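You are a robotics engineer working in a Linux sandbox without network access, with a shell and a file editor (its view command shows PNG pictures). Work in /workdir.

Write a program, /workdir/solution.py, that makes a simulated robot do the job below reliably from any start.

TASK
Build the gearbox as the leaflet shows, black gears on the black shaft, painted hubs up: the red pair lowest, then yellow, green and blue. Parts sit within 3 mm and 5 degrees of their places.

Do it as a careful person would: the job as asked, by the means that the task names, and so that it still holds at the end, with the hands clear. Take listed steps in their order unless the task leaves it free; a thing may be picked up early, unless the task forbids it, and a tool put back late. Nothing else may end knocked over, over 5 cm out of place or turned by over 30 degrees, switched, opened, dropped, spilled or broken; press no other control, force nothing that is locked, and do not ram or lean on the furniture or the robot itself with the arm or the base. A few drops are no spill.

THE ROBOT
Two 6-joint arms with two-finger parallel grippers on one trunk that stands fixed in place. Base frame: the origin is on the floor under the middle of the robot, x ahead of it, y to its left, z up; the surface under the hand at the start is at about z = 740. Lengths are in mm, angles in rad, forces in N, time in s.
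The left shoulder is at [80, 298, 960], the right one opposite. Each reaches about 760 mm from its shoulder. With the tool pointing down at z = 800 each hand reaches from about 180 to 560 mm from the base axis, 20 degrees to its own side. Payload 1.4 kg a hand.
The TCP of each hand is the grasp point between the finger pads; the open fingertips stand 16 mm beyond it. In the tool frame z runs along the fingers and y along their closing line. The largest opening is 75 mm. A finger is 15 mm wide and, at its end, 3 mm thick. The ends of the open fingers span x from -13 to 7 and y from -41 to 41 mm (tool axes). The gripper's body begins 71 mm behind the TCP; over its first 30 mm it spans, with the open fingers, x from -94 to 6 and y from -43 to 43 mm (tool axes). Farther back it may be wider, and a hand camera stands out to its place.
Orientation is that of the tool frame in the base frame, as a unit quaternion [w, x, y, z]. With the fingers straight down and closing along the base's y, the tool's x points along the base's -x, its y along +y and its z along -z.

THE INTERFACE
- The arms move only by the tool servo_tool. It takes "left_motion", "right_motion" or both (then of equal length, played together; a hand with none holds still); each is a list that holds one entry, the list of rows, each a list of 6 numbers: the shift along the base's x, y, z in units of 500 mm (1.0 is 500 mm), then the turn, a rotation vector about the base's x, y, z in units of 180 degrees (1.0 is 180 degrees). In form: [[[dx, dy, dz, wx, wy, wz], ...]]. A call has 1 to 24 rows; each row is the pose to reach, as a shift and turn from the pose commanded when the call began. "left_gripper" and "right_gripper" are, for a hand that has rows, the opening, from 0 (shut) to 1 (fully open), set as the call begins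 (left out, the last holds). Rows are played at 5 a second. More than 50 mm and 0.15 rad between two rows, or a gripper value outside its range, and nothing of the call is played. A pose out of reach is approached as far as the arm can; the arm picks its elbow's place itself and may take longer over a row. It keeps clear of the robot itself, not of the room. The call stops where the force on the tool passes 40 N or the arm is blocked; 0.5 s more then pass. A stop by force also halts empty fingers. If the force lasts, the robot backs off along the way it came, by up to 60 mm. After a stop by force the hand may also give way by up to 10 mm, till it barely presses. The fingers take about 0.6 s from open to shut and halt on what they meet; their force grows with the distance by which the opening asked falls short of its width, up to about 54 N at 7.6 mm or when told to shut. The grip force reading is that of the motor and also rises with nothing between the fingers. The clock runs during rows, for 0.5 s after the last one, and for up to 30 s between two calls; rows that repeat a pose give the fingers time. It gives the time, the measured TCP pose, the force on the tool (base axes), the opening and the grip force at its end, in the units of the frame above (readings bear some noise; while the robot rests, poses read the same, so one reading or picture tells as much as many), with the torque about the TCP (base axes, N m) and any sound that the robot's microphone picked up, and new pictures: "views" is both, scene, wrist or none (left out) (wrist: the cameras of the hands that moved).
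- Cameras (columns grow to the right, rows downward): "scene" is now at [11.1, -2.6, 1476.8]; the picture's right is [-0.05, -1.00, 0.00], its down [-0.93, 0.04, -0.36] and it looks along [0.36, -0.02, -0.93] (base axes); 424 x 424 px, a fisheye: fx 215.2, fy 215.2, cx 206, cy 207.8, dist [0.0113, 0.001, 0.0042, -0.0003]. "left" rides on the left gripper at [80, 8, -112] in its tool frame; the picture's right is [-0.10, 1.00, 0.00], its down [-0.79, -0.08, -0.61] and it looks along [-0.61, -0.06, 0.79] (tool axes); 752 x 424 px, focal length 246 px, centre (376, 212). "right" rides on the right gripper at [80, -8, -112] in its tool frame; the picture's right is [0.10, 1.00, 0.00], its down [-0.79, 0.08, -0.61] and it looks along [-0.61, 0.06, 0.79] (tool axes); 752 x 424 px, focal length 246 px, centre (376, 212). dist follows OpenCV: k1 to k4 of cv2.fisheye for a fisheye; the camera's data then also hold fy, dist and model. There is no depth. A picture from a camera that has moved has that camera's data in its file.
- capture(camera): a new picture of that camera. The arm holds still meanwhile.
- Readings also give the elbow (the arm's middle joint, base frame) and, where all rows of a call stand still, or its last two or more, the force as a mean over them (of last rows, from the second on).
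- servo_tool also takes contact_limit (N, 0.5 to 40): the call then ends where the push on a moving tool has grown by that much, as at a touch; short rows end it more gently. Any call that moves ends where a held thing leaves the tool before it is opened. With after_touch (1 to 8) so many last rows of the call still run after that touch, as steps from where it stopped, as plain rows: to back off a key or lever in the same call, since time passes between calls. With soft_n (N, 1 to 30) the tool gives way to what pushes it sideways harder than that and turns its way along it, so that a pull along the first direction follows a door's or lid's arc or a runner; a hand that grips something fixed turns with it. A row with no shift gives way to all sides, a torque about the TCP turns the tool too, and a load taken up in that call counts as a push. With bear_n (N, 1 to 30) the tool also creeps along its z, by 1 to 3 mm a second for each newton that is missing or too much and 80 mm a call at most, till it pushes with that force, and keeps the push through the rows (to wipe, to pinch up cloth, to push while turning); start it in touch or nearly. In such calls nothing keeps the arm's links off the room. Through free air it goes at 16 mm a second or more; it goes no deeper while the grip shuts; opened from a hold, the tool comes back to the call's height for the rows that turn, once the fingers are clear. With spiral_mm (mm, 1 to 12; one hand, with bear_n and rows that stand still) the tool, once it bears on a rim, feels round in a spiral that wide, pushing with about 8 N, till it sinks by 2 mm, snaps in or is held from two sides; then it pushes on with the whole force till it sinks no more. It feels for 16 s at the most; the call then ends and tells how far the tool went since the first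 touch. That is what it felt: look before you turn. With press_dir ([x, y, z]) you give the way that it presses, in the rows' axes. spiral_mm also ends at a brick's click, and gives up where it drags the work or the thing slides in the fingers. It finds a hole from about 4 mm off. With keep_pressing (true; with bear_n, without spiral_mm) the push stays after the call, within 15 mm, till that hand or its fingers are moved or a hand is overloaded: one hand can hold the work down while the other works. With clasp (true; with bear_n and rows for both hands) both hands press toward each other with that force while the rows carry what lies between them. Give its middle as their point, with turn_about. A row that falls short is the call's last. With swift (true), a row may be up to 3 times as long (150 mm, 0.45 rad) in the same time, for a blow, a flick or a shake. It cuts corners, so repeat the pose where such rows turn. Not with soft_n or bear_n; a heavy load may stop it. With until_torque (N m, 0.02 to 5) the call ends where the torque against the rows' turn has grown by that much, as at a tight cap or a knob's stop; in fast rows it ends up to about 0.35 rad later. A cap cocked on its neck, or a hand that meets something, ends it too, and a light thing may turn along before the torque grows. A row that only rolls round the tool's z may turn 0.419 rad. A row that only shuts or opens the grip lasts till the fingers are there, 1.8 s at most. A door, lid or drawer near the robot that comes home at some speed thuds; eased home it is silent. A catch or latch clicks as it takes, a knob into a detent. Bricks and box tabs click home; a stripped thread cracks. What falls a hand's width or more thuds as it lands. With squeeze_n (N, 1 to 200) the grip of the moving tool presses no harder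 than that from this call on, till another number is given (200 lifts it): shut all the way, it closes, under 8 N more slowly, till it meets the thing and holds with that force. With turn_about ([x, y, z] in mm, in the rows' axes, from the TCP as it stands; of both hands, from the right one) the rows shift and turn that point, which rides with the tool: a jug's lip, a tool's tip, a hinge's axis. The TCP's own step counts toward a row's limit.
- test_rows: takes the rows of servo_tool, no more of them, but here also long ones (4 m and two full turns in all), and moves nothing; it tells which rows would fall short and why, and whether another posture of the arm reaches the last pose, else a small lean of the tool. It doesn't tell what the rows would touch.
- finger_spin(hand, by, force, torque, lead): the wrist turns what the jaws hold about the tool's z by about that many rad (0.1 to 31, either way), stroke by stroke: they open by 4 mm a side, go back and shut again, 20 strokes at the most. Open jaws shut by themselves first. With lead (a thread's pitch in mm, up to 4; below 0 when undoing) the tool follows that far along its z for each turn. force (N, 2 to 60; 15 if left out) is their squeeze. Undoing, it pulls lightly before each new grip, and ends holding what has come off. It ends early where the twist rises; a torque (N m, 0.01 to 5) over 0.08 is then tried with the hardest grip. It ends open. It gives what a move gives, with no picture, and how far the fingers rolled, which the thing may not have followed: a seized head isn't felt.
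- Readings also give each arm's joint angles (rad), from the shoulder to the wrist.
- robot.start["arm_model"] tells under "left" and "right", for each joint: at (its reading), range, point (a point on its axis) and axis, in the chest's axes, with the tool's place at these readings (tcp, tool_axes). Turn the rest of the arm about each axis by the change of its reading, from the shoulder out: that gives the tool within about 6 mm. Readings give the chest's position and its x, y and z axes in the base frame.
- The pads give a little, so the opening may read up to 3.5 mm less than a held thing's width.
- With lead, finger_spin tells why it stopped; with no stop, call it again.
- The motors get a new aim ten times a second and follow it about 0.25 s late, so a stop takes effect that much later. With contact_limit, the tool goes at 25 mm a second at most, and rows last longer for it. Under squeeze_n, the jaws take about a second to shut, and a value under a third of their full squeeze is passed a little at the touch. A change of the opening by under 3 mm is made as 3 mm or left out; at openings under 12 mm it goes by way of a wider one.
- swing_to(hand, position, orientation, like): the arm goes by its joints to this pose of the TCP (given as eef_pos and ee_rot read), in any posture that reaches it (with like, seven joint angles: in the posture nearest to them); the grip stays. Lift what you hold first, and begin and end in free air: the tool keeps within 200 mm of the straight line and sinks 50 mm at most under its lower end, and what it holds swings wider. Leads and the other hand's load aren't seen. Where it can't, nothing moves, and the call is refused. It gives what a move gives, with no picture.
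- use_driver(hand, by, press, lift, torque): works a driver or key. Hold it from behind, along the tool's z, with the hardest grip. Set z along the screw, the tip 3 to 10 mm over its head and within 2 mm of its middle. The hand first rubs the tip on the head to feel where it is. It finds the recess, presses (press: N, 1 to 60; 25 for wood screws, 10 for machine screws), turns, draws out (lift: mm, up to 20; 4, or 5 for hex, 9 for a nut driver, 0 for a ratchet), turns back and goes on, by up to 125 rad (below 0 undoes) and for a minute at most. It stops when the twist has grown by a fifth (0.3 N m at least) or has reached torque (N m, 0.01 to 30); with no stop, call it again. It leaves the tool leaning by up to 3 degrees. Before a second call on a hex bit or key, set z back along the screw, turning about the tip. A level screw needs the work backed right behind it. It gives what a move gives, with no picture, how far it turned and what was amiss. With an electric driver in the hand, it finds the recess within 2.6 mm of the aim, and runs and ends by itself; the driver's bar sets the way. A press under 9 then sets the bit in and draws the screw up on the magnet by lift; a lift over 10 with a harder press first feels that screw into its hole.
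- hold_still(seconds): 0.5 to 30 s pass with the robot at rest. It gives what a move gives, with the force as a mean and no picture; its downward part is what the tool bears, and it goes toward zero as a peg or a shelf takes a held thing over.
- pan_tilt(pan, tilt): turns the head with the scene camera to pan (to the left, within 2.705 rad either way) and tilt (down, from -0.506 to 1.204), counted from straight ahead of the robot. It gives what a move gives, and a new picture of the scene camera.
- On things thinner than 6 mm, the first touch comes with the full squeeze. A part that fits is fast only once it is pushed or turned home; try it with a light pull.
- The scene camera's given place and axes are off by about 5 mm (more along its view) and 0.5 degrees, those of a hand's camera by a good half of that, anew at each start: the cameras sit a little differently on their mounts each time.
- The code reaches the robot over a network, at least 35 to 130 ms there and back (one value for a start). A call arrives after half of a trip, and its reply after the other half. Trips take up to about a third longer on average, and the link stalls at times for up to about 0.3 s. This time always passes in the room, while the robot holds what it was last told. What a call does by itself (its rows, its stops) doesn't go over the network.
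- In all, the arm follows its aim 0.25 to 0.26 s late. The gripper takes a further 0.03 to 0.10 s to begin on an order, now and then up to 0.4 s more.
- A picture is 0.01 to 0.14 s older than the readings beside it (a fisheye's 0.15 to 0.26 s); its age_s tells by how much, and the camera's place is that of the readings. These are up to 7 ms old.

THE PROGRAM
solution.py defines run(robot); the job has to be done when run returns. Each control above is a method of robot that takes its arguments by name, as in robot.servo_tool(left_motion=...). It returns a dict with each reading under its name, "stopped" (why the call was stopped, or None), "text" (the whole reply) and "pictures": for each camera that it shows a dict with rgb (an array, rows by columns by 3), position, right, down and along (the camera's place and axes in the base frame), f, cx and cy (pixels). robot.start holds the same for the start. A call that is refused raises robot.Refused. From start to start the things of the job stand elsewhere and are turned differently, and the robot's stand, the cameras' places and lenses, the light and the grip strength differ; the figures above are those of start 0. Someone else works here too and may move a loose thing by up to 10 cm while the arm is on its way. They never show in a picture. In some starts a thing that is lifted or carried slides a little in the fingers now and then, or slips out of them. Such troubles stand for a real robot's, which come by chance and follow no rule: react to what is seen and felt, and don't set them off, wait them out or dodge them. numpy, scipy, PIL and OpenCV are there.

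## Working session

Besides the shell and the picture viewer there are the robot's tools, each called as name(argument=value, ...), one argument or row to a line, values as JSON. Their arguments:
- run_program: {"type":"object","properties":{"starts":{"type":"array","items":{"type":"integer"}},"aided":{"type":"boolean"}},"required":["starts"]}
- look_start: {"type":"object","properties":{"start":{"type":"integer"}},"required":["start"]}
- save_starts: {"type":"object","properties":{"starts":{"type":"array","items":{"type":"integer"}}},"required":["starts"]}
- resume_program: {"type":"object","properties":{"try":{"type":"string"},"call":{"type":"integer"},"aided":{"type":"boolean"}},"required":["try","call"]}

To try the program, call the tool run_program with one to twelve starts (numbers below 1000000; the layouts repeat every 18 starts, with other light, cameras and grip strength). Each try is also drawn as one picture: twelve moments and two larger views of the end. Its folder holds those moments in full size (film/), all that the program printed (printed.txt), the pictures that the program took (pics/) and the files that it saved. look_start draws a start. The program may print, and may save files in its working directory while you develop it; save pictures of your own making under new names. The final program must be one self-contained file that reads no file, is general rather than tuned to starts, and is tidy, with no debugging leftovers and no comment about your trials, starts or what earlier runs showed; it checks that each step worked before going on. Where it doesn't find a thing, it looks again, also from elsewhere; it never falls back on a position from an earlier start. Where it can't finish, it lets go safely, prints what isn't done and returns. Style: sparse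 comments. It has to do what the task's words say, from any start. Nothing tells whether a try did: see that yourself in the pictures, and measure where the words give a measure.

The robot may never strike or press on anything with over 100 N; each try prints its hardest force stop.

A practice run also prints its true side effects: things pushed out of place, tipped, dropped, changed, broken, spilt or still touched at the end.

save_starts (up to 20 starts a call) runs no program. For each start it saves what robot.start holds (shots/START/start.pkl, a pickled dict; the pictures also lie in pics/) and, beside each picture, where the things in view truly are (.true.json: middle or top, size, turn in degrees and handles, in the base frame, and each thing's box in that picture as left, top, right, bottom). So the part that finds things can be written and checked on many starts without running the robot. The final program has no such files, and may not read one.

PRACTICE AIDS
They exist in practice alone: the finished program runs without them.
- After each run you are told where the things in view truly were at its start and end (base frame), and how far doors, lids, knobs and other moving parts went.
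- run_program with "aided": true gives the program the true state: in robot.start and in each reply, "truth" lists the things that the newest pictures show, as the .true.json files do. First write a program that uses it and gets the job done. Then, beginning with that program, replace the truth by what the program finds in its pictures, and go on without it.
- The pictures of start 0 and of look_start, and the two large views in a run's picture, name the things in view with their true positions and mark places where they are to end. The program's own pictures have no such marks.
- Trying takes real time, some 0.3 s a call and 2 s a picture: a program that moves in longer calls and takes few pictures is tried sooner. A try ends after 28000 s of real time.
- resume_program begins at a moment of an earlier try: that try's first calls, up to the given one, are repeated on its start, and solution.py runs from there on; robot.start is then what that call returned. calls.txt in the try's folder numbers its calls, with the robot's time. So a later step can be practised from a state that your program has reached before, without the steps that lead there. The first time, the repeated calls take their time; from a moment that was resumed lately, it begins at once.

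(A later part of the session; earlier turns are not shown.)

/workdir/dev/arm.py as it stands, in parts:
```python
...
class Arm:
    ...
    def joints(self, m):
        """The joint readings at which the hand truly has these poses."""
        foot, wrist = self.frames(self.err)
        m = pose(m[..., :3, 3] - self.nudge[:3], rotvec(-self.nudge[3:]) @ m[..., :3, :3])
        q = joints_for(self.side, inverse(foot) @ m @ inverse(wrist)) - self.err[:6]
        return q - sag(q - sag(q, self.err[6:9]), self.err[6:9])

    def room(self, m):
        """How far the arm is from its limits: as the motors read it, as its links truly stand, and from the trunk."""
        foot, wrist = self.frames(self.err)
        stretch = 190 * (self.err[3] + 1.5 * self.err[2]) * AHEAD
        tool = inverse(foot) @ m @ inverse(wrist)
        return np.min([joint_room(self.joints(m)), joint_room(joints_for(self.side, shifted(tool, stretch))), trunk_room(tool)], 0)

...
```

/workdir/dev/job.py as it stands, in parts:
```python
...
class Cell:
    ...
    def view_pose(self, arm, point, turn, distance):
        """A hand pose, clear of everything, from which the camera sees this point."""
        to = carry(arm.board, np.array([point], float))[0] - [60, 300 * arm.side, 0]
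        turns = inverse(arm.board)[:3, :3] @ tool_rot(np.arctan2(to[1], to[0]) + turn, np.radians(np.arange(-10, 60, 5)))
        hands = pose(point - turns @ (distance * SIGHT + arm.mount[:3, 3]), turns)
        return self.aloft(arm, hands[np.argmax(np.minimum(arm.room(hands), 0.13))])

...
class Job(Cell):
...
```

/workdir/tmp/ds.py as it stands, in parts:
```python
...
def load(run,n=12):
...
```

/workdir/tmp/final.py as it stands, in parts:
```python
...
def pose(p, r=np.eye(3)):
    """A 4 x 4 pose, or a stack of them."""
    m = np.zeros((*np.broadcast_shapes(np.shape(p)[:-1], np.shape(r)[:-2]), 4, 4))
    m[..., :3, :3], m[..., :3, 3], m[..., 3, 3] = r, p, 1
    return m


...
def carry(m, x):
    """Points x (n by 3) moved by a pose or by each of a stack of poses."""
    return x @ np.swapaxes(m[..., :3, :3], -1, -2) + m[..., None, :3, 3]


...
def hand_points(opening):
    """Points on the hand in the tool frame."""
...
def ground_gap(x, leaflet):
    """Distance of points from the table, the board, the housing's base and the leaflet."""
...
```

View /workdir/tmp/a.png

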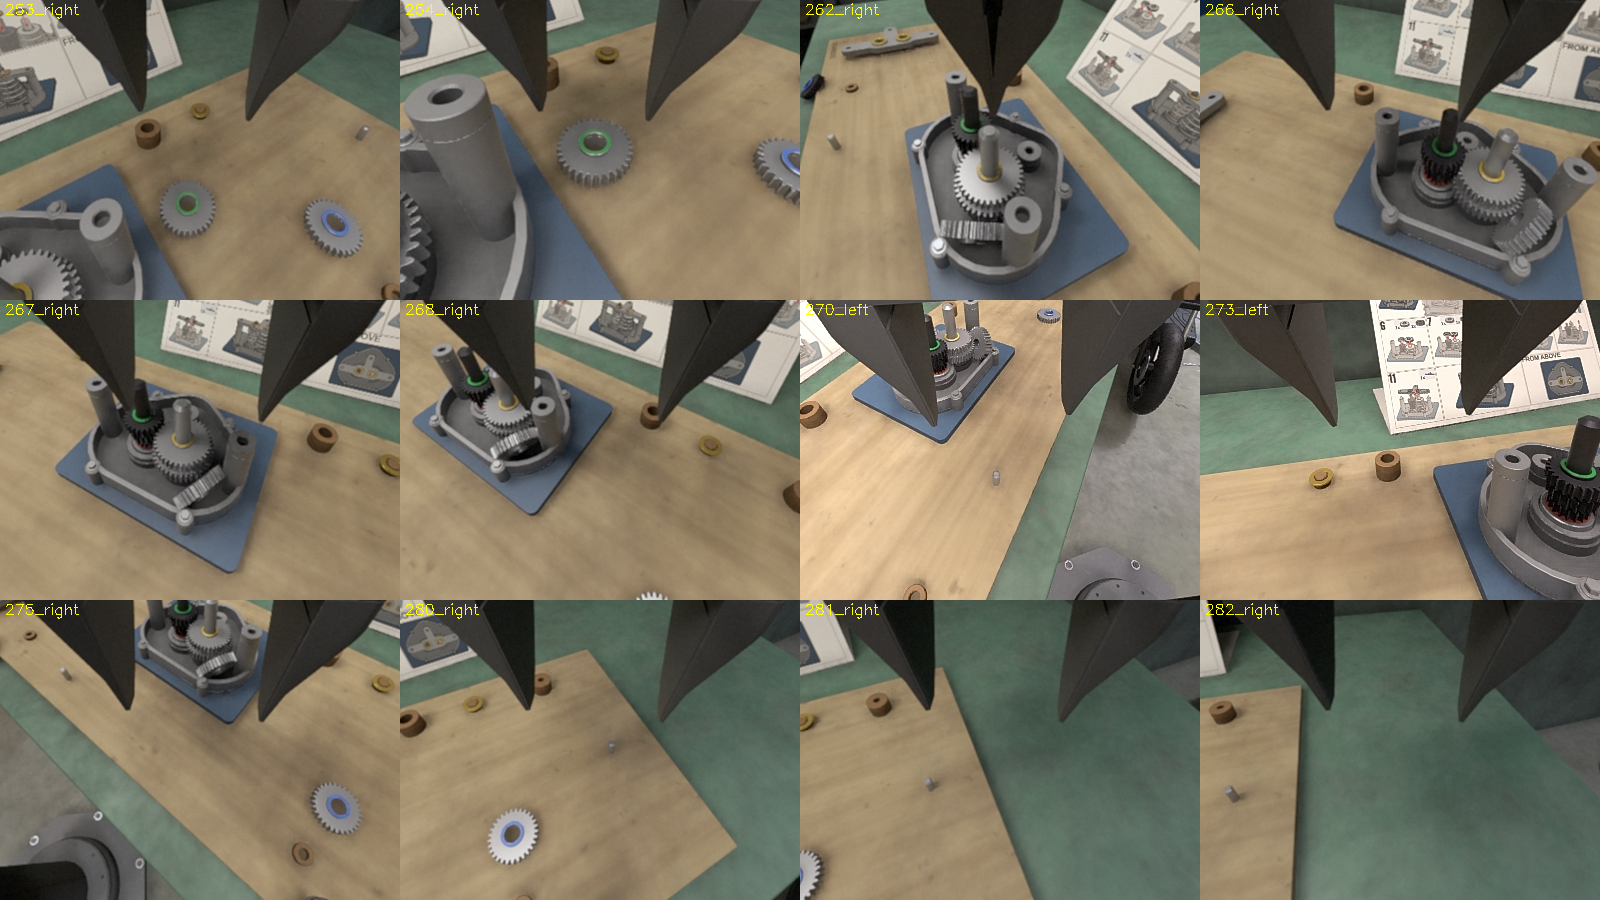

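```bash
cd /workdir && cat dev/plan.py && sed -n 80,135p dev/vision.py
```

```text
import numpy as np
from kin import *
from vision import *
from parts import *
from detect import *

SAFE_HEIGHT = 128.0


def box_points(low, high, step):
    """Points on the faces of a box."""
    grid = np.stack(np.meshgrid(*[np.linspace(a, b, int((b - a) / step) + 2) for a, b in zip(low, high)]), -1).reshape(-1, 3)
    return grid[np.any((grid == low) | (grid == high), 1)]


def hand_points(opening):
    """Points on the hand in the tool frame."""
    finger = []
    for z in (15.5, 13, 9, 4, -1, -6, -12, -19, -27, -36, -46, -55):
        back, front, thick = (np.interp(-z, -FINGER[:, 0], FINGER[:, k]) for k in (1, 2, 3))
        finger += [[x, opening / 2 + y, z] for x in np.linspace(back, front, int((front - back) / 11) + 2) for y in (0, thick)]
    motor = [[-44 + 30 * np.cos(t), 30 * np.sin(t), z] for t in np.arange(10) * np.pi / 5 for z in (-115, -135, -155, -180, -205)]
    stalk = [[x, y, -115 - 0.15 * x] for x in range(-10, 70, 14) for y in (-12, 12)]
    return np.concatenate([finger, np.multiply(finger, [1, -1, 1]), box_points([-94, -48, -100], [10, 48, -57], 16),
                           motor, stalk, box_points([72, -24, -138], [100, 24, -106], 14)])


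def fixture_posts():
    rim = np.array([[x, s * y] for s in (1, -1) for x, y in RIM[::s]])
    wall = np.concatenate([np.linspace(a, b, int(np.linalg.norm(b - a) / 6) + 1, endpoint=False) for a, b in zip(rim, rim[1:])])
    return np.array([[*foot[:2], r + 0.4, h + 0.4] for foot, _, r, h in fixture_solids()]
                    + [[0, s * SEAT_Y, 23.4, SEAT_TOP] for s in (1, -1)] + [[x, y, 3, RIM_TOP] for x, y in wall]
                    + [[x, y, 4, 6] for x in range(-82, -35, 11) for y in RAILS_Y])


def gap(side, above):
    return np.where((side > 0) & (above > 0), np.hypot(side, above), np.maximum(side, above))


def ground_gap(x, leaflet):
    """Distance of points from the table, the board, the housing's base and the leaflet."""
    out = x[..., 2] - TABLE
    for near, far, half, top in ((*BOARD, 0), BASE):
        side = np.maximum(np.maximum(near - x[..., 0], x[..., 0] - far), np.abs(x[..., 1]) - half)
        out = np.minimum(out, gap(side, x[..., 2] - top))
    x = carry(inverse(leaflet).astype(x.dtype), x)
    return np.minimum(out, gap(np.abs(x[..., 1]) - 220, 0.5 * x[..., 2] - 0.87 * x[..., 0] - 4))


def crowding(hands, opening, posts, leaflet):
    """A cost for each hand pose: zero with room all round, infinite where the hand would touch."""
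    points = hand_points(opening)
    lever = np.linalg.norm(points * [1, 0, 1] - PAD, axis=1)
    x = carry(hands, points).astype(np.float32)
    ratio = (ground_gap(x, leaflet) / (1 + 0.08 * lever)).min(1)
    low, high = x.min((0, 1)) - 25, x.max((0, 1)) + 25
    posts = posts[np.all((posts[:, :2] + posts[:, 2:3] > low[:2]) & (posts[:, :2] - posts[:, 2:3] < high[:2]), 1)].astype(np.float32)
    for i in np.flatnonzero(ratio > 0.3):
        near = x[i, :, 2] < posts[:, 3].max(initial=-99) + 20
        if near.any():
            p = x[i, near, None]
            side = np.hypot(p[..., 0] - posts[:, 0], p[..., 1] - posts[:, 1]) - posts[:, 2]
            need = (1 + 0.08 * lever[near])[:, None]
            ratio[i] = min(ratio[i], (gap(side / (need + 3), (p[..., 2] - posts[:, 3]) / need)).min())
    return np.where(ratio > 0.3, 12 * np.maximum(1 - ratio, 0) ** 2, np.inf)


def strain(arm, hands):
    """A cost for each hand pose: small in easy postures, infinite out of reach."""
    q, room = arm.joints(hands), arm.room(hands)
    awkward = 0.25 * (q[..., 4] - np.pi / 2) ** 2 + 0.08 * q[..., 5] ** 2 + 0.6 * (1 + hands[..., 2, 2])
    return np.where(room > 0, awkward + 150 * np.maximum(0.16 - room, 0) ** 2, np.inf)


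def open_to(width):
    return np.minimum(width + 13, 75.0)


def best_hands(arm, places, extra, tools, openings, around, rise=25):
    """For each grasp the cheapest hand pose, and its cost, with the part at one of these places (each with an extra cost)."""
    hands = places[None] @ tools[:, None]
    cost = np.where((hands[..., 2, 2] < -0.4) & (np.abs(hands[..., 2, 1]) < 0.7), extra + 2 * hands[..., 2, 1] ** 2, np.inf)
    for height in (0, rise):
        ok = np.isfinite(cost)
        if ok.any():
            cost[ok] += strain(arm, shifted(hands[ok], UP * height)) / 2
    best, chosen, grasp = np.full(len(tools), np.inf), hands[:, 0].copy(), np.arange(len(tools))
    for k in np.argsort(cost, 1).T:
        todo = cost[grasp, k] < best - 0.03
        for opening in np.unique(openings[todo]):
            g = np.flatnonzero(todo & (openings == opening))
            total = cost[g, k[g]] + crowding(hands[g, k[g]], opening, *around)
            g, total = g[total < best[g]], total[total < best[g]]
            best[g], chosen[g] = total, hands[g, k[g]]
    return best, chosen


def free_spots(board, posts, discs):
    """Free places on the board for a footprint of discs (x, y, radius): between the arms and ahead of each."""
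    grid = np.stack(np.meshgrid(np.arange(BOARD[0], BOARD[1], 6), np.arange(-BOARD[2], BOARD[2], 6)), -1).reshape(-1, 2)
    x = grid[:, None] + discs[:, :2]
    inside = (np.minimum(x - [BOARD[0], -BOARD[2]], [BOARD[1], BOARD[2]] - x).min(-1) - discs[:, 2]).min(1) > 11
    grid, x = grid[inside], x[inside]
    room = np.linalg.norm(x - np.clip(x, [BASE[0], -BASE[2]], [BASE[1], BASE[2]]), axis=-1)
    for post in posts:
        room = np.minimum(room, np.hypot(x[..., 0] - post[0], x[..., 1] - post[1]) - post[2])
    room = (room - discs[:, 2]).min(1)
    tight = 8 * np.maximum(40 - room, 0) + 1e4 * (room < 8)
    ideals = carry(inverse(board), np.array([[400.0, y, 0] for y in (0, 260, -260)]))
    return [grid[np.argmin(np.linalg.norm(grid - ideal[:2], axis=1) + tight)] for ideal in ideals]


def stations(kind, board, posts, level_only):
    """Ways to set a part down for a new grasp: its poses at rest, and slanting ones from which it falls that way."""
    turns, out = np.radians(np.arange(0, 360, 15.0)), []
    if kind is PLATE:
        for turn in about(UP, turns[::2]):
            discs = np.array([[*(turn @ foot)[:2], r] for foot, _, r, _ in kind.solids()[::2]])
            out += [(pose([[*spot, 0]], turn),) * 2 for spot in free_spots(board, posts, discs)[:2]]
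        return out
    for spot in free_spots(board, posts, np.array([[0, 0, max(kind.radius, kind.height / 2)]])):
        def poses(headings, tilts):
            return resting(kind, np.array([[*spot, h + half, np.radians(-t if half else t)] for h in headings for t in tilts for half in (0, np.pi)]))

        out.append((poses(turns[:12], [0]), poses(turns, [1] if kind.long else [10, 20, 30])))
        if not level_only:
            out += [(poses([h], [90]), poses([h], [78, 102])) for h in turns[::3]]
    return out


def falls(places):
    """The cost of letting a part go at a slant."""
    return 2 * np.abs(np.sin(2 * np.arccos(np.clip(places[:, 2, 2], -1, 1))))


class Move:
    """An arm takes a part at the pose start with this grasp and brings it to end: its own place, or one on the way that it rests at."""

    def __init__(self, arm, tool, width, start, end, rest):
        self.arm, self.tool, self.width, self.start, self.end, self.rest = arm, tool, width, start, end, rest


def plan_move(arms, part, step, around, shake):
    """The first move of the cheapest way to the part's place, or None. shake(n) varies the costs of the grasps."""
    kind = part.kind
    tools, widths, own = kind.grasps()
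    own = own + shake(len(tools))

    def table(places, extra=0.0, wanted=None, openings=open_to(widths), rise=25):
        cost, hands = np.full((len(arms), len(tools)), np.inf), np.zeros((len(arms), len(tools), 4, 4))
        for k, arm in enumerate(arms):
            g = np.arange(len(tools)) if wanted is None else np.flatnonzero(wanted[k])
            if len(g):
                cost[k, g], hands[k, g] = best_hands(arm, places, extra, tools[g], openings[g], around, rise)
        return cost, hands

    def into_place(wanted):
        cost, hands = table(*step.places(), wanted, widths + 6, step.depth + 10)
        return cost + 2 * own, hands

    def set_down(rest, slanting):
        take, hands = table(rest)
        drop, others = table(slanting, falls(slanting), ~np.isfinite(take))
        return take, np.minimum(take, drop) + own + 2.5, np.where(np.isfinite(take)[..., None, None], hands, others)

    pick, grips = table(part.at @ kind.spins)
    ways = [(*into_place(np.isfinite(pick) & (kind.long or part.tilt < 8)), None)]
    if (pick + ways[0][0]).min() > 4.5:
        options = stations(kind, arms[0].board, around[0], part.tilt < 60)
        takes, puts, ends = zip(*[set_down(*option) for option in options])
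        ready = [take if kind.long or rest[0, 2, 2] > 0.9 else take + np.inf for take, (rest, _) in zip(takes, options)]
        to_go = np.min(ready + into_place(np.isfinite(ready).any(0))[0], (1, 2))
        for _ in range(2):
            to_go = np.minimum(to_go, np.min(takes + np.min(puts + to_go[:, None, None], 0), (1, 2)))
        ways += [(put + more, hands, rest[0]) for put, more, hands, (rest, _) in zip(puts, to_go, ends, options)]
    cost, hands, rest = min(ways, key=lambda way: (pick + way[0]).min())
    k, g = np.unravel_index((pick + cost).argmin(), cost.shape)
    log('plan', arms[k].name, 'cost', (pick + cost)[k, g], 'pick', pick[k, g], 'pitch', np.degrees(np.arctan2(tools[g, 0, 2], -tools[g, 2, 2])), 'width', widths[g], 'own', own[g], 'via', None if rest is None else rest[:3, 2:].T.ravel())  # DBG
    if np.isfinite((pick + cost)[k, g]):
        return Move(arms[k], tools[g], widths[g], grips[k, g] @ inverse(tools[g]), hands[k, g] @ inverse(tools[g]), rest)
    return None
    other[:, :3, 1] *= -1
    return np.concatenate([one, other])


# Slices of a finger along the tool's z: z, back edge, front edge, thickness.
FINGER = np.array([[15.5, -4, 6.3, 2.6], [-6, -23.5, 6.6, 5.5], [-38, -53, 7.3, 17], [-47, -68, 7.3, 22], [-55, -94, 7.3, 23],
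                   [-71, -94, 7.3, 23]])


def hand_hulls(width):
    hulls = []
    for s in (1, -1):
        for a, b in zip(FINGER, FINGER[1:]):
            hulls.append([[x, s * (width / 2 + y), z] for z, back, front, thick in (a, b) for x in (back, front) for y in (0, thick)])
    hulls.append([[x, y, z] for x in (-94, 10) for y in (-48, 48) for z in (-57, -100)])
    return np.array(hulls, float)


def camera_pose(pic):
    return pose(pic['position'], Rot.from_matrix(np.array([pic['right'], pic['down'], pic['along']]).T).as_matrix())


class View:
    """A picture and the pose of its camera in the board frame."""

    def __init__(self, pic, camera):
        self.img = pic['rgb'].astype(np.float32)
        self.f, self.mid, self.dist = pic['f'], np.array([pic['cx'], pic['cy']]) - 0.5, pic.get('dist')
        self.blind, self.maps = np.zeros(self.img.shape[:2], np.uint8), None
        self.place(camera)

    def place(self, camera):
        self.eye, self.axes = camera[:3, 3], camera[:3, :3]

    def project(self, x):
        p = (x - self.eye) @ self.axes
        if self.dist is None:
            return np.clip(p[..., :2] / np.maximum(p[..., 2:], 5) * self.f + self.mid, -9e3, 9e3)
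        r = np.linalg.norm(p[..., :2], axis=-1, keepdims=True) + 1e-9
        t = np.arctan2(r, p[..., 2:])
        return p[..., :2] / r * t * np.polyval([*self.dist[::-1], 1], t * t) * self.f + self.mid

    def rays(self, uv):
        d = (uv - self.mid) / self.f
        return np.concatenate([d, np.ones_like(d[..., :1])], -1) @ self.axes.T

    def sample(self, img, uv):
        flat = np.asarray(uv, np.float32).reshape(-1, 2)
        n = len(flat)
        flat = np.concatenate([flat, np.zeros((1024 - n % 1024, 2), np.float32)]).reshape(-1, 1024, 2)
        got = cv2.remap(img, flat, None, cv2.INTER_LINEAR)
        return got.reshape(-1, *img.shape[2:])[:n].reshape(*np.shape(uv)[:-1], *img.shape[2:])

    def inside(self, x, margin=3):
        uv = self.project(x)
        return np.all((uv > margin) & (uv < np.array(self.blind.shape[::-1]) - 1 - margin), -1)
```

```bash
cd /workdir && cat runs/03[5679]_*/printed.txt runs/04[89]_*/printed.txt | grep -o "row [0-9]* (.*): the held" | awk '{print $2}' | sort -n | uniq -c | tr '\n' ';'; echo; ls -d runs/03[5679]_* runs/04[89]_* | wc -l; cat runs/03[5679]_*/printed.txt runs/04[89]_*/printed.txt | grep -v "left the tool" | sed -E 's/(black|silver) gear with the [a-z]+ hub/gear/g' | cut -c1-70 | sort | uniq -c | sort -rn; cat tmp/inject.py tmp/driver.py; cat dev/harness.py
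```

```text
      1 1;      5 4;     16 5;     34 6;      3 7;      1 8;      1 9;      1 10;      1 12;      2 15;      1 16;
72
     69 The gearbox is built.
     16 Setback: the gear has moved
      8 Setback: the ball bearing has moved
      8 Setback: no shift drum is in sight
      5 Setback: the gear is not where it was seen
      5 Setback: the dowel pin is not where it was seen
      3 Setback: the board is not in sight
      3 Setback: no gear is in sight
      2 Setback: the shift drum has slid in the fingers
      2 Setback: the dowel pin has moved
      1 Setback: the fingers missed the gear
      1 Setback: the fingers missed the black shaft
      1 Setback: the black shaft has slid in the fingers
      1 Setback: the black shaft has moved
      1 Setback: no gear can be taken
      1 Setback: no black shaft can be taken
      1 Not fitted (the gear is not where it was seen): gear, gear, gear, thru
      1 Not fitted (the board is not in sight): ball bearing, ball bearing, bl
      1 Not fitted (no shift drum is in sight): shift drum, dowel pin, dowel p
import sys,traceback,os,glob
os.environ['OPENBLAS_NUM_THREADS']='1'
sys.path.insert(0,'/workdir/dev')
from harness import *
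from job import *
cv2.setNumThreads(1)
class Test(Job):
    def fit(s,step,end):
        if step in s.todo:
            s.todo.remove(step); arm=s.holder; r=s.rnd.random(3)
            if r[0]<.65:
                up=s.aloft(arm,arm.hand())[2,3]-arm.hand()[2,3]; arm.line(arm.within_reach(shifted(arm.hand(),UP*up*r[1])),rest=0)
            else:
                s.rise(arm); goal=s.aloft(arm,shifted(end,UP*(step.depth+30))@inverse(s.in_hand)); s.sweep(arm,arm.q+(arm.joints(goal)-arm.q)*r[1]*.5,rest=0)
            log('INJECT drop at',s.held_pose()[:3,3]); arm.grip(arm.width+4,3); arm.grip(0,4)
            raise Failed('injected drop')
        return Job.fit(s,step,end)
def run(robot):
    job=Test(Recorder(robot)); every=job.steps; job.rnd=np.random.default_rng(int(abs(robot.start['left_eef_pos'][1])*10))
    for w,g in zip(every[12:14],every[4:6]): w.at,w.depth,w.slide=g.at,g.depth,g.slide
    some=[every[k] for k in (0,1,2,3,12,13,15,16)]; job.todo=some[4:]+[some[2+int(job.rnd.random()*2)]]
    class Few(list):
        def __iter__(s): return iter(every if sys._getframe(1).f_code.co_name not in('build','finish') else some)
    job.steps=Few(every)
    try:
        if robot.start['clock']>1:
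            f,*n=open('/workdir/tmp/resume.txt').read().split(); restore(job,f); job.todo=[]
        job.build(); job.finish()
    except Exception: traceback.print_exc(file=sys.stdout); log(traceback.format_exc())
    dump(job)
import sys,traceback,os,glob
os.environ['OPENBLAS_NUM_THREADS']='1'
sys.path.insert(0,'/workdir/dev')
from harness import *
from job import *
cv2.setNumThreads(1)
def run(robot):
    job=Job(Recorder(robot))
    try:
        if robot.start['clock']>1:
            f,*n=open('/workdir/tmp/resume.txt').read().split(); restore(job,f)
            if n:
                k=sum(bool(s.part) for s in job.steps); miss=job.missing; every=job.steps
                class Few(list):
                    def __iter__(s): return iter(every if sys._getframe(1).f_code.co_name!='build' else every[:k+int(n[0])])
                job.steps=Few(every)
        job.build(); job.finish()
    except Exception: traceback.print_exc(file=sys.stdout); log(traceback.format_exc())
    dump(job)
"""Development only: logging, recording, checkpoints, truth."""
import sys,os,re,glob,builtins,pickle,numpy as np,copy
np.set_printoptions(suppress=True,precision=2,linewidth=200)
STATE={'calls':0,'truth':{},'log':[],'clock':0}
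def log(*a):
    if STATE.get('file') is None: STATE['file']=sys.stdout if os.environ.get('OFFLINE') else open('dbg.txt','w')
    print(re.sub(' +',' ',' '.join([f"[{STATE['calls']}]",*[f'{x:.2f}' if isinstance(x,(float,np.floating)) else str(x) for x in a]])),file=STATE['file'],flush=True)
class Recorder:
    def __init__(s,robot): s._r=robot; s.start=robot.start; s.Refused=robot.Refused; s.note(s.start,'start',{}); s.start={**s.start,'pictures':{**pickle.load(open(sorted(glob.glob('/workdir/shots/*/start.pkl'))[0],'rb'))['pictures'],**s.start.get('pictures',{})}} if s.start['clock']>1 else s.start
    def note(s,r,name,kw):
        STATE['last']=r; r={k:v for k,v in r.items() if k!='pictures'}; r['call']=STATE['calls']; STATE['log'].append((name,kw,r))
        if STATE.get('origin') is None:
            for t in r.get('truth') or []:
                if t['name']=='main shaft': STATE['origin']=np.array(t['centre'])-[105,150,49.5]
    def __getattr__(s,name):
        def call(**kw):
            r=getattr(s._r,name)(**kw); STATE['calls']+=1; s.note(r,name,kw)
            if r.get('stopped'): log('STOPPED',r['stopped'],r['clock'])
            return r
        return call
def checkpoint(job):
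    d=dict(arms=[{k:v for k,v in a.__dict__.items() if k not in('robot','reply')} for a in job.arms],leaflet=job.leaflet,in_hand=job.in_hand,held=job.parts.index(job.held) if job.held else None,holder=job.arms.index(job.holder) if job.holder else 0,calls=STATE['calls'],origin=STATE.get('origin'),
           parts=[(p.kind.name,{k:v for k,v in p.__dict__.items() if k!='kind'}) for p in job.parts],
           steps=[job.parts.index(s.part) if s.part in job.parts else None for s in job.steps])
    pickle.dump(d,open(f"cp_{STATE['calls']}.pkl",'wb')); log('checkpoint',STATE['last']['clock']); dump(job)
def restore(job,f):
    import parts as P
    d=pickle.load(open(f,'rb')); STATE['calls']=d['calls']; STATE['origin']=d.get('origin')
    for a,x in zip(job.arms,d['arms']): a.__dict__.update(x)
    K={s.kind.name:s.kind for s in job.steps}
    job.parts=[]
    for n,x in d['parts']:
        p=P.Part(K[n],None); p.__dict__.update(x); job.parts.append(p)
    job.leaflet,job.in_hand,job.holder=d['leaflet'],d['in_hand'],job.arms[d['holder']]; job.held=None if d['held'] is None else job.parts[d['held']]
    for s,i in zip(job.steps,d['steps']): s.part=None if i is None else job.parts[i]
def dump(job):
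    pickle.dump(STATE['log'],open('log.pkl','wb')); pickle.dump(STATE.setdefault('views',[]),open('views.pkl','wb'))
def keep_view(view):
    v=copy.copy(view); v.img=v.blind=v.maps=None; STATE.setdefault('views',[]).append(v)
    if v.share<.7 or np.abs(v.surprise[:3]).max()>2.5: log('view',len(STATE['views'])-1,v.arm,'share',v.share,v.surprise[:3],np.degrees(v.surprise[3:]))
def truth_of(part,what):
    for _,_,r in STATE['log'][::-1]:
        if r.get('truth') is not None: break
    T=[t for t in r.get('truth') or [] if NAMES.get(t['name'],t['name'])==part.kind.name]
    if T and STATE.get('origin') is not None:
        t=min(T,key=lambda t:np.linalg.norm(np.array(t['centre'])-STATE['origin']-part.centre))
        log('   truth',what,(np.array(t['centre'])-STATE['origin']-part.centre).round(1),[v for k,v in t.items() if 'tilt' in k or 'tip' in k])
builtins.keep_view=keep_view; builtins.truth_of=truth_of
builtins.log=log; builtins.checkpoint=checkpoint
NAMES={'main shaft':'black shaft','output shaft':'silver shaft'}
for a,b,c in zip(('smallest','small','large','largest'),('largest','large','small','smallest'),('red','yellow','green','blue')):
    NAMES[a+' black gear']=f'black gear with the {c} hub'; NAMES[b+' silver gear']=f'silver gear with the {c} hub'
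```

```bash
cd /workdir && cat dev/parts.py
```

```text
import numpy as np
from kin import *
from vision import *

BORE, HUB = 7.6, 10.55
# The point of the finger pads that a part's axis passes through, in the tool frame, and the same for a shallow grasp.
PAD, TIP = np.array([1.5, 0, 11.5]), np.array([1.5, 0, 14.0])
PAINTS = {'red': RED, 'yellow': YELLOW, 'green': GREEN, 'blue': BLUE}
OUTLINE = {'black': -LIGHT, 'steel': ANY, 'brass': BRASS}
STUFFS = [*OUTLINE, *PAINTS, 'bare steel', 'bare black']


def patch(stuff, start, end, weight=1.0, at=(0, 0)):
    """Samples (place, normal, stuff, area) of the band between two circles (radius, z); it faces right of that way."""
    (r0, z0), (r1, z1) = start, end
    length = np.hypot(r1 - r0, z1 - z0)
    area = np.pi * (r0 + r1) * length
    k = np.arange(int(8 + np.sqrt(area)))
    t, out = (k + 0.5) / len(k), about(UP, 2.39996 * k)[:, :, 0]
    r, z = r0 + (r1 - r0) * t, z0 + (z1 - z0) * t
    normal = (out * (z1 - z0) - UP * (r1 - r0)) / length
    return np.c_[out * r[:, None] + UP * z[:, None] + [*at, 0], normal, np.full(len(k), STUFFS.index(stuff)), weight * area * r / r.sum()]


class Round:
    """A kind of turned part: its sections (from, to, radius) along z, its surface, and where the fingers may take it."""
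    spins = pose(np.zeros(3), about(UP, np.radians(np.arange(0, 360, 10))))

    def __init__(self, name, sections, stuff, grips, skin, rings=(), paint=None):
        self.name, self.sections, self.stuff, self.grips, self.rings, self.paint = name, sections, stuff, grips, rings, paint
        self.skin = np.concatenate(skin)
        self.height, self.radius = sections[-1][1], max(r for _, _, r in sections)
        self.middle = UP * self.height / 2
        low, high, _ = max(sections, key=lambda s: s[2])
        self.halo = patch(stuff, (self.radius + 4.5, 0.8 * low + 0.2 * high), (self.radius + 4.5, 0.2 * low + 0.8 * high))
        self.long, self.tall = self.height > 2 * self.radius, self.height > 50
        self.tilts = (0, 90) if self.long else (0, 35, 90, 145, 180) if paint else (0, 35, 90)

    def solids(self):
        return [(UP * low, UP, r, high - low) for low, high, r in self.sections]

    def marks(self, eye):
        return [circle(UP * z, r, tint, 36) for z, r, tint in self.rings if (eye[2] - z) * (z - self.middle[2]) > 0]

    def rims(self, eye):
        """The edges that tell the part's height."""
        bodies = self.sections[:1] if self.paint else self.sections
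        rims = [circle(UP * z, r - 0.6 * bool(self.paint), OUTLINE[self.stuff], int(4 * min(r, 12))) for *ends, r in bodies for z in ends]
        return np.concatenate(rims + self.marks(eye))

    def edges(self, eye):
        out = self.marks(eye)
        if self.paint is None:
            for low, high, r in self.sections:
                out += [circle(UP * z, r, ANY, int(8 + 1.5 * r)) for z in (low, high)]
                if high - low > 8:
                    out.append(flanks(np.zeros(3), UP, r, low + 2, high - 2, eye, OUTLINE[self.stuff], int((high - low) / 2)))
        return np.concatenate(out or [np.zeros((0, 4, 3))])

    def grasps(self):
        """Tool poses in the part's frame, the widths there, and their costs."""
        turns = tool_rot(0, np.radians(np.arange(-180, 180, 5)))
        tips = np.max([turns[:, 2] @ (PAD - [x, 0, FINGER[0, 0]]) for x in FINGER[0, 1:3]], 0)
        shallow = (tips + 1.5, PAD) if self.height < 4 else (self.grips[-1], TIP)
        rows = [(pose(np.outer(z, UP) - turns @ pad, turns), 2 * self.radius, 0.02 * abs(z - self.middle[2]) + cost)
                for z, pad, cost in [*[(z, PAD, 0) for z in self.grips], (*shallow, 1.5)]]
        if self.height > 4 and not self.long:
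            turns = about(UP, np.radians([-30, -15, 0, 15, 30]))[None] @ about(AHEAD, np.radians([[90], [-90]])) @ about(LEFT, np.pi / 2)
            turns = turns.reshape(-1, 3, 3)
            rows.append((pose(self.middle - turns @ (PAD + 2 * UP), turns), self.height, 0.5))
        return [np.concatenate(column) for column in zip(*[(t, np.full(len(t), w), np.full(len(t), c)) for t, w, c in rows])]


class Plate:
    """The end plate, with its bar along y and its arm along x."""
    name, stuff, paint, height, radius, long, tall, tilts = 'end plate', 'steel', 'brass', 14.0, 87.0, False, False, (0, 8)
    middle, spins = UP * 5, np.eye(4)[None]
    holes = [(0, PILLAR_Y), (0, -PILLAR_Y), (BOSS_X, 0)]
    skin = np.concatenate([patch('brass', (14, 14), (BORE, 14), 2, (0, y)) for y in (-SEAT_Y, SEAT_Y)]
                          + [patch('steel', (12, 10), (5, 10), 1, at) for at in [*holes, (0, 50), (0, -50), (26, 0)]])
    halo = np.array([[x, y, 6, np.sign(x), 0, 0, STUFFS.index('steel'), 1] for x in (-19, 19) for y in (-70, -50, 50, 70)])

    def solids(self):
        discs = [(0, y, 13, 10) for y in np.r_[-74:-30:11, 41:75:11]] + [(x, 0, 12, 10) for x in (26, 38, 50)]
        discs += [(0, y, 20, 10) for y in (-21, -7, 7, 21)] + [(0, y, 14, 14) for y in (-21, 21)]
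        return [(np.array([x, y, 0.0]), UP, r, h) for x, y, r, h in discs]

    def edges(self, eye):
        out = [circle([x, y, 10], 4.25, -LIGHT, 14) for x, y in self.holes] + [segment([-20, -19, 10], [-20, 19, 10], -AHEAD, ANY, 12)]
        for s in (1, -1):
            end = circle([0, s * PILLAR_Y, 10], 13, ANY, 28)
            out += [circle([0, s * SEAT_Y, 13.4], 14, YELLOW, 32), circle([0, s * SEAT_Y, 13.4], BORE, -YELLOW, 20),
                    end[s * end[:, 2, 1] > 0], segment([23, s * 12, 10], [49, s * 12, 10], s * LEFT, ANY, 9)]
            out += [segment([x, s * 40, 10], [x, s * 73, 10], np.sign(x) * AHEAD, ANY, 11) for x in (13, -13)]
        return np.concatenate(out)

    rims = edges

    def grasps(self):
        """Only across its arm: on its round sides the plate swivels, and held by an end it droops."""
        rows = [(pose([31, 0, z] - r @ PAD, r), 24, 0.1 * z) for yaw in (0, np.pi) for z in (4.5, 7.7)
                for r in tool_rot(yaw, np.radians(np.arange(-30, 60, 5)))]
        return [np.array(column) for column in zip(*rows)]


def gear(stuff, paint, diameter):
    r, name = diameter / 2, f"{'black' if stuff == 'black' else 'silver'} gear with the {paint} hub"
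    back = 'bare ' + stuff
    skin = [patch(back, (BORE + 0.5, 0), (HUB, 0), r / 4), patch(back, (HUB, 0), (r, 0)), patch(stuff, (r, 0), (r, 10)),
            patch(stuff, (r, 10), (HUB + 1, 10)), patch(paint, (HUB, 13), (BORE, 13), r / 4)]
    rings = [(13, HUB, PAINTS[paint]), (13, BORE, -PAINTS[paint]), (0, BORE, ANY)]
    return Round(name, [(0, 10, r), (10, 13, HUB)], stuff, (5.5, 7.7), skin, rings, paint)


def rod(name, stuff, sections, grips):
    skin = [patch(stuff, *band) for low, high, r in sections if high - low > 8
            for band in (((0, low), (r, low)), ((r, low), (r, high)), ((r, high), (0, high)))]
    return Round(name, sections, stuff, grips, skin)


def shaft(name, stuff, length):
    return rod(name, stuff, [(0, 3.5, 4), (3.5, length - 3.5, 7.5), (length - 3.5, length, 4)], (length - 22, length - 12))


BEARING = Round('ball bearing', [(0, 11, 17.5)], 'steel', (7.7, 9, 10.3),
                [patch('red', (10.4, 0), (14.6, 0), 2), patch('steel', (17.5, 0), (17.5, 11)), patch('red', (14.6, 11), (10.4, 11), 2)],
                [(z, r, s * RED) for z in (0, 11) for r, s in ((14.6, 1), (10.4, -1))])
MAIN_SHAFT, OUTPUT_SHAFT = shaft('black shaft', 'black', 100), shaft('silver shaft', 'steel', 94)
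BLACK_GEARS = [gear('black', paint, d) for paint, d in zip(PAINTS, (25, 31, 35, 40))]
SILVER_GEARS = [gear('steel', paint, d) for paint, d in zip(PAINTS, (58, 52, 47, 43))]
# The two gears with blue hubs are nearly of one size.
TWINS = {BLACK_GEARS[-1]: SILVER_GEARS[-1], SILVER_GEARS[-1]: BLACK_GEARS[-1]}
WASHER = Round('thrust washer', [(0, 2, 13)], 'brass', (2.5, 4.5), [patch('brass', (BORE, 0), (13, 0)), patch('brass', (13, 2), (BORE, 2))],
               [(z, r, s * BRASS) for z in (0, 2) for r, s in ((13, 1), (BORE, -1))])
DRUM = rod('shift drum', 'steel', [(0, 1, 3), (1, 20, 3.75), (20, 73.5, 13.75), (73.5, 87.5, 3.75), (87.5, 90, 1.75)], (50, 62))
DOWEL = rod('dowel pin', 'steel', [(0, 2, 2), (2, 20, 4), (20, 22, 2)], (16.5, 18))
PLATE = Plate()


class Part:
    """A part at a pose that is known within `vague` mm. It is `studied` once it has been found in views of its own."""

    def __init__(self, kind, at, vague=2.5):
        self.kind, self.at, self.vague = kind, at, vague
        self.fitted = self.studied = self.doubted = False

    @property
    def centre(self):
        return self.at[:3, 3] + self.at[:3, :3] @ self.kind.middle

    @property
    def tilt(self):
        return np.degrees(np.arccos(np.clip(self.at[2, 2], -1, 1)))

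    @property
    def level(self):
        return abs(self.at[2, 2]) > 0.999

    def solids(self, shrink=0.3):
        return [(self.at[:3, 3] + self.at[:3, :3] @ foot + shrink * self.at[:3, 2], self.at[:3, 2], r - shrink, h - 2 * shrink)
                for foot, _, r, h in self.kind.solids()]

    def outline(self):
        """Points all over the part, in its own frame."""
        return np.concatenate([circle(foot + z * UP, r, ANY, int(6 + r))[:, 0] for foot, _, r, h in self.kind.solids()
                               for z in np.linspace(0, h, int(h / 8) + 2)])

    def posts(self):
        """The part as upright posts (x, y, radius, top)."""
        if abs(self.at[2, 2]) > 0.995:
            return np.array([[*foot[:2], r, max(foot[2], foot[2] + h * axis[2])] for foot, axis, r, h in self.solids(0)])
        x = carry(self.at, self.outline())
        return np.c_[x[:, :2], np.full(len(x), 1.5), x[:, 2]]


def aligned(at, like):
    """The pose of a turned part, spun about its axis to come nearest to another pose."""
    r = at[:3, :3].T @ like[:3, :3]
    return at @ pose(np.zeros(3), about(UP, np.arctan2(r[1, 0] - r[0, 1], r[0, 0] + r[1, 1])))


def moved_edges(e, m):
    out = e.copy()
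    out[:, :3] = e[:, :3] @ m[:3, :3].T
    out[:, 0] += m[:3, 3]
    return out


def fit_part(part, views, spread, solids=(), reaches=(5, 3, 2, 1.5), held=False):
    """Refines a part's pose by its edges. spread is the prior covariance; returns the share of edges found."""
    start, middle = part.at, pose(part.kind.middle)
    models = [(view, part.kind.edges(carry(inverse(start), view.eye[None])[0])) for view in views]
    models = [(view, e) for view, e in models if len(e)]

    def usable(view, e):
        seen = view.inside(e[:, 0]) if held else view.shows(e[:, 0])
        return seen & ~hidden(e[:, 0], view.eye, [*part.solids(), *solids])

    def state(x):
        part.at = nudged(start @ middle, x) @ inverse(middle)
        placed = [(view, moved_edges(e, part.at)) for view, e in models]
        return [(view, e, lambda view=view, e=e: usable(view, e)) for view, e in placed]

    return fit_edges(state, np.zeros(6), np.linalg.inv(spread), reaches)[2] if models else 0.0


def facing_edges(part, view, model, solids=()):
    e = moved_edges(model(carry(inverse(part.at), view.eye[None])[0]), part.at)
    return e[view.inside(e[:, 0]) & ~hidden(e[:, 0], view.eye, [*part.solids(), *solids])]


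def clarity(part, views, solids):
    """How strongly, on average, the part's edges show."""
    found = [view.strength(e[view.shows(e[:, 0])]) for view in views for e in [facing_edges(part, view, part.kind.edges, solids)]]
    return np.concatenate(found).sum() / (sum(map(len, found)) + 3)


def hole_brightness(hole, views):
    """How bright a pillar's hole is beside its rim: an empty one is dark."""
    rings = [[np.median(view.sample(view.img, view.project(circle(hole, r, ANY, 12)[:, 0]))) for r in (1.5, 7.5)]
             for view in views if view.shows(hole[None])[0]]
    return np.mean([inner / (outer + 1) for inner, outer in rings] or [1])


def slide_scores(part, view, slides, down, solids):
    """How well the part's rims show with the part moved down by each of these lengths."""
    e = facing_edges(part, view, part.kind.rims)
    uv, _, n = view.normals(e)
    weight = np.sum((view.project(e[:, 0] - down) - uv) * n, 1) ** 2
    e = np.concatenate([moved_edges(e, pose(down * s)) for s in slides])
    return np.where(hidden(e[:, 0], view.eye, solids), 0.3, view.strength(e)).reshape(len(slides), -1) @ weight / (weight.sum() + 1e-6)


def doubt(mm, degrees):
    """A pose covariance from spreads along and about the board's axes."""
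    return np.diag(np.r_[np.broadcast_to(mm, 3), np.radians(np.broadcast_to(degrees, 3))] ** 2)
```

```bash
cd /workdir && grep -n "def make_view" -A 28 dev/arm.py; grep -n "def fixture_solids" -A 22 dev/vision.py; grep -n "    def shows" -A 36 dev/vision.py; cat tmp/lg.sh
```

```text
182:    def make_view(self, pic, solids):
183-        """Places a picture in the board frame, and learns from it how the arm errs."""
184-        guess = self.model(self.q, self.err) @ self.mount
185-        view = View(pic, self.mount)
186-        view.blind = view.outline(hand_hulls(self.width), 2)
187-        view.place(guess)
188-        jac = np.array([pose_gap(self.model(self.q, self.err + 0.01 * d) @ self.mount, guess) / 0.01 / d.sum()
189-                        for d in np.diag(ERROR_SPREAD)]).T
190-        cov = jac @ self.cov @ jac.T + PLAY
191-        view.surprise, info, view.share = locate_camera(view, cov, solids)
192-        if view.share > 0.45:
193-            gain = self.cov @ jac.T @ np.linalg.inv(cov)
194-            self.err = self.err + gain @ view.surprise
195-            self.cov = self.cov - gain @ (cov - np.linalg.inv(np.linalg.inv(cov) + info)) @ gain.T
196-        else:
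197-            view.place(guess)
198-        view.call, view.arm, view.width = STATE['calls'], self.name, self.width  # DBG
199-        view.hand = pose(view.eye, view.axes) @ inverse(self.mount)
200-        self.nudge = pose_gap(view.hand, self.model(self.q, self.err))
201-        return view
250:def fixture_solids():
251-    """The housing, the holders and the pegs as upright cylinders."""
252-    rows = [(BOSS_X, 0, 11.6, BOSS_TOP - 0.4), (95, -310, 12, 20)]
253-    for s in (1, -1):
254-        rows += [(0, s * PILLAR_Y, 10.6, PILLAR_TOP - 0.4), (HOLDER_X, s * HOLDER_Y, 13.6, HOLDER_TOP - 0.4),
255-                 (HOLDER_X, s * PEG_Y, 9, 10), (-127, s * PEG_Y, 9, 7), (-52, s * 50, 7, 32.4), (58, s * 48, 7, 32.4)]
256-    return [(np.array([x, y, 0.0]), UP, r, h) for x, y, r, h in rows]
257-
258-
259-def housing_hull():
260-    return np.array([[x * 1.03, s * y * 1.03, z] for x, y in RIM for s in (1, -1) for z in (BASE[3], RIM_TOP)])
261-
262-
263-def behind_housing(view, x):
264-    """Which points of the base plate and the board the housing's wall hides."""
265-    return (view.sample(view.outline([housing_hull()]), view.project(x)) > 0) & (x[:, 2] < BASE[3] + 1)
266-
267-
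268-def swing_onto_board(view, e, span):
269-    """Turns the camera to the orientation within span at which most edge samples meet an edge."""
270-    uv, _, n = view.normals(e)
271-    soft = cv2.GaussianBlur(view.img, (0, 0), 2.0)
272-    gx, gy = (cv2.Sobel(soft, cv2.CV_32F, *d) / 8 for d in ((1, 0), (0, 1)))
137:    def shows(self, x):
138-        return self.inside(x) & (self.sample(self.blind, self.project(x)) == 0)
139-
140-    def outline(self, hulls, grow=0):
141-        """The pixels that convex bodies, each given by its points, cover."""
142-        mask = np.zeros_like(self.blind)
143-        for hull in hulls:
144-            if len(hull) and ((hull - self.eye) @ self.axes[:, 2]).max() > 10:
145-                cv2.fillConvexPoly(mask, cv2.convexHull(np.rint(self.project(hull)).astype(np.int32)), 255)
146-        return cv2.dilate(mask, cv2.getStructuringElement(cv2.MORPH_ELLIPSE, (2 * grow + 1,) * 2))
147-
148-    def normals(self, e):
149-        uv = self.project(e[:, 0])
150-        t = self.project(e[:, 0] + 0.1 * e[:, 1]) - uv
151-        t /= np.linalg.norm(t, axis=1, keepdims=True) + 1e-12
152-        n = t[:, ::-1] * [1, -1]
153-        return uv, t, n * np.sign(np.sum(n * (self.project(e[:, 0] + 0.1 * e[:, 2]) - uv), 1, keepdims=True))
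154-
155-    @staticmethod
156-    def contrast(step, tint):
157-        """How well colour steps (inner less outer side) agree with the edges' tints."""
158-        return np.where(tint.any(-1), np.sum(step * tint, -1), np.linalg.norm(step, axis=-1) / 1.7)
159-
160-    def profiles(self, e, s):
161-        """The colours at offsets s (pixels) across each edge sample."""
162-        uv, t, n = self.normals(e)
163-        line = uv[:, None] + s[:, None] * n[:, None]
164-        return sum(self.sample(self.img, line + k * t[:, None]) for k in (-1, 0, 1)) / 3, uv, n
165-
166-    def strength(self, e):
167-        """Up to 1, how strong an edge the picture has at each sample."""
168-        profile = self.profiles(e, np.arange(-1.25, 1.3, 0.5))[0]
169-        inner, outer = profile[:, :-3], profile[:, 3:]
170-        return np.tanh(4 * self.contrast(inner - outer, e[:, None, 3]) / (np.minimum(inner, outer).mean(-1) + 25)).max(1)
171-
172-    def match(self, e, reach):
173-        """For each sample the nearest fitting edge in the picture: found, pixel, normal."""
#!/bin/bash
# lg.sh run from to
awk -F'[][]' -v a=$2 -v b=$3 '$2>=a && $2<=b' runs/$1/dbg.txt | grep -v "settle\|checkpoint" | sed 's/ gear with the//; s/\[ /[/g; s/ \]/]/g' | cut -c1-${4:-140}
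```

```bash
cd /workdir/tmp && python3 - <<'E'
from fv import *
class R:
    start=pickle.load(open('/workdir/shots/0/start.pkl','rb'))
job=Job(R())
for bx,hy in ((519,60),(519,-140),(569,10)):
  for arm in job.arms:
    arm.board=pose([bx,hy,754.])
    for turn in (-1.4,-0.8,0,0.8,1.4):
        h=job.view_pose(arm,[0,0,30],turn*arm.side,210); c=h@arm.mount
        print(bx,hy,arm.name[0],turn,'eye',c[:3,3].round(),'tcp z',h[2,3].round(),'room %.2f'%arm.room(h[None])[0],'q5 %.1f'%arm.joints(h)[5],'leaf',ground_gap(carry(h,hand_points(75)),job.leaflet).min().round())
E
python3 - <<'E'
import pickle,glob
L=pickle.load(open(sorted(glob.glob('/workdir/runs/038*/log.pkl'))[0],'rb'))
for _,_,r in L:
    for t in r.get('truth') or []:
        if any('tilt' in k or 'tip' in k for k in t): print(t); raise SystemExit
print(L[5][2]['truth'][0])
E
```

```text
519 60 l -1.4 eye [ 39. 161. 190.] tcp z 144.0 room 0.05 q5 -1.6 leaf 119.0
519 60 l -0.8 eye [-35. 119. 223.] tcp z 145.0 room 0.15 q5 -0.8 leaf 119.0
519 60 l 0 eye [-110.   58.  223.] tcp z 145.0 room 0.19 q5 0.0 leaf 119.0
519 60 l 0.8 eye [-118.  -39.  223.] tcp z 145.0 room 0.10 q5 0.8 leaf 119.0
519 60 l 1.4 eye [-100.  -85.  223.] tcp z 145.0 room 0.06 q5 1.4 leaf 119.0
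519 60 r -1.4 eye [  -3. -156.  222.] tcp z 145.0 room 0.06 q5 -1.4 leaf 119.0
519 60 r -0.8 eye [ -17. -163.  190.] tcp z 144.0 room 0.12 q5 -0.8 leaf 119.0
519 60 r 0 eye [-119.  -94.  201.] tcp z 145.0 room 0.17 q5 0.0 leaf 119.0
519 60 r 0.8 eye [-173.   23.  178.] tcp z 144.0 room 0.15 q5 0.8 leaf 119.0
519 60 r 1.4 eye [-163.   25.  222.] tcp z 145.0 room 0.05 q5 1.4 leaf 119.0
519 -140 l -1.4 eye [-59. 165. 248.] tcp z 144.0 room 0.04 q5 -1.3 leaf 120.0
519 -140 l -0.8 eye [ -1. 192. 154.] tcp z 143.0 room 0.14 q5 -0.8 leaf 119.0
519 -140 l 0 eye [-126.  121.  178.] tcp z 144.0 room 0.20 q5 0.0 leaf 119.0
519 -140 l 0.8 eye [-199.   -7.  148.] tcp z 149.0 room 0.14 q5 0.8 leaf 126.0
519 -140 l 1.4 eye [-179.   63.  248.] tcp z 144.0 room 0.05 q5 1.3 leaf 120.0
519 -140 r -1.4 eye [ 12. -75. 248.] tcp z 144.0 room 0.08 q5 -1.3 leaf 119.0
519 -140 r -0.8 eye [-39. -84. 240.] tcp z 144.0 room 0.11 q5 -0.8 leaf 119.0
519 -140 r 0 eye [-103.  -36.  232.] tcp z 145.0 room 0.19 q5 0.0 leaf 119.0
519 -140 r 0.8 eye [-97.  49. 232.] tcp z 145.0 room 0.15 q5 0.8 leaf 119.0
519 -140 r 1.4 eye [-60. 109. 222.] tcp z 145.0 room 0.09 q5 1.4 leaf 119.0
569 10 l -1.4 eye [-28. 155. 223.] tcp z 145.0 room 0.05 q5 -1.4 leaf 119.0
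569 10 l -0.8 eye [-41. 159. 190.] tcp z 144.0 room 0.11 q5 -0.8 leaf 119.0
569 10 l 0 eye [-132.   75.  202.] tcp z 145.0 room 0.17 q5 0.0 leaf 119.0
569 10 l 0.8 eye [-168.  -49.  178.] tcp z 144.0 room 0.14 q5 0.8 leaf 119.0
569 10 l 1.4 eye [-154.  -35.  232.] tcp z 145.0 room 0.05 q5 1.4 leaf 119.0
569 10 r -1.4 eye [ -32. -161.  222.] tcp z 145.0 room 0.05 q5 -1.4 leaf 119.0
569 10 r -0.8 eye [ -39. -170.  178.] tcp z 144.0 room 0.15 q5 -0.8 leaf 119.0
569 10 r 0 eye [-130.  -79.  201.] tcp z 145.0 room 0.12 q5 0.0 leaf 119.0
569 10 r 0.8 eye [-169.   44.  178.] tcp z 144.0 room 0.09 q5 0.8 leaf 119.0
569 10 r 1.4 eye [-159.   11.  240.] tcp z 144.0 room 0.05 q5 1.4 leaf 119.0
{'name': 'ball bearing', 'centre': [540.0, 303.0, 759.0], 'size': [35.0, 35.0, 11.0], 'yaw': -39.0, 'tilt': 0, 'foot_top_z': [754.0, 765.0]}
```

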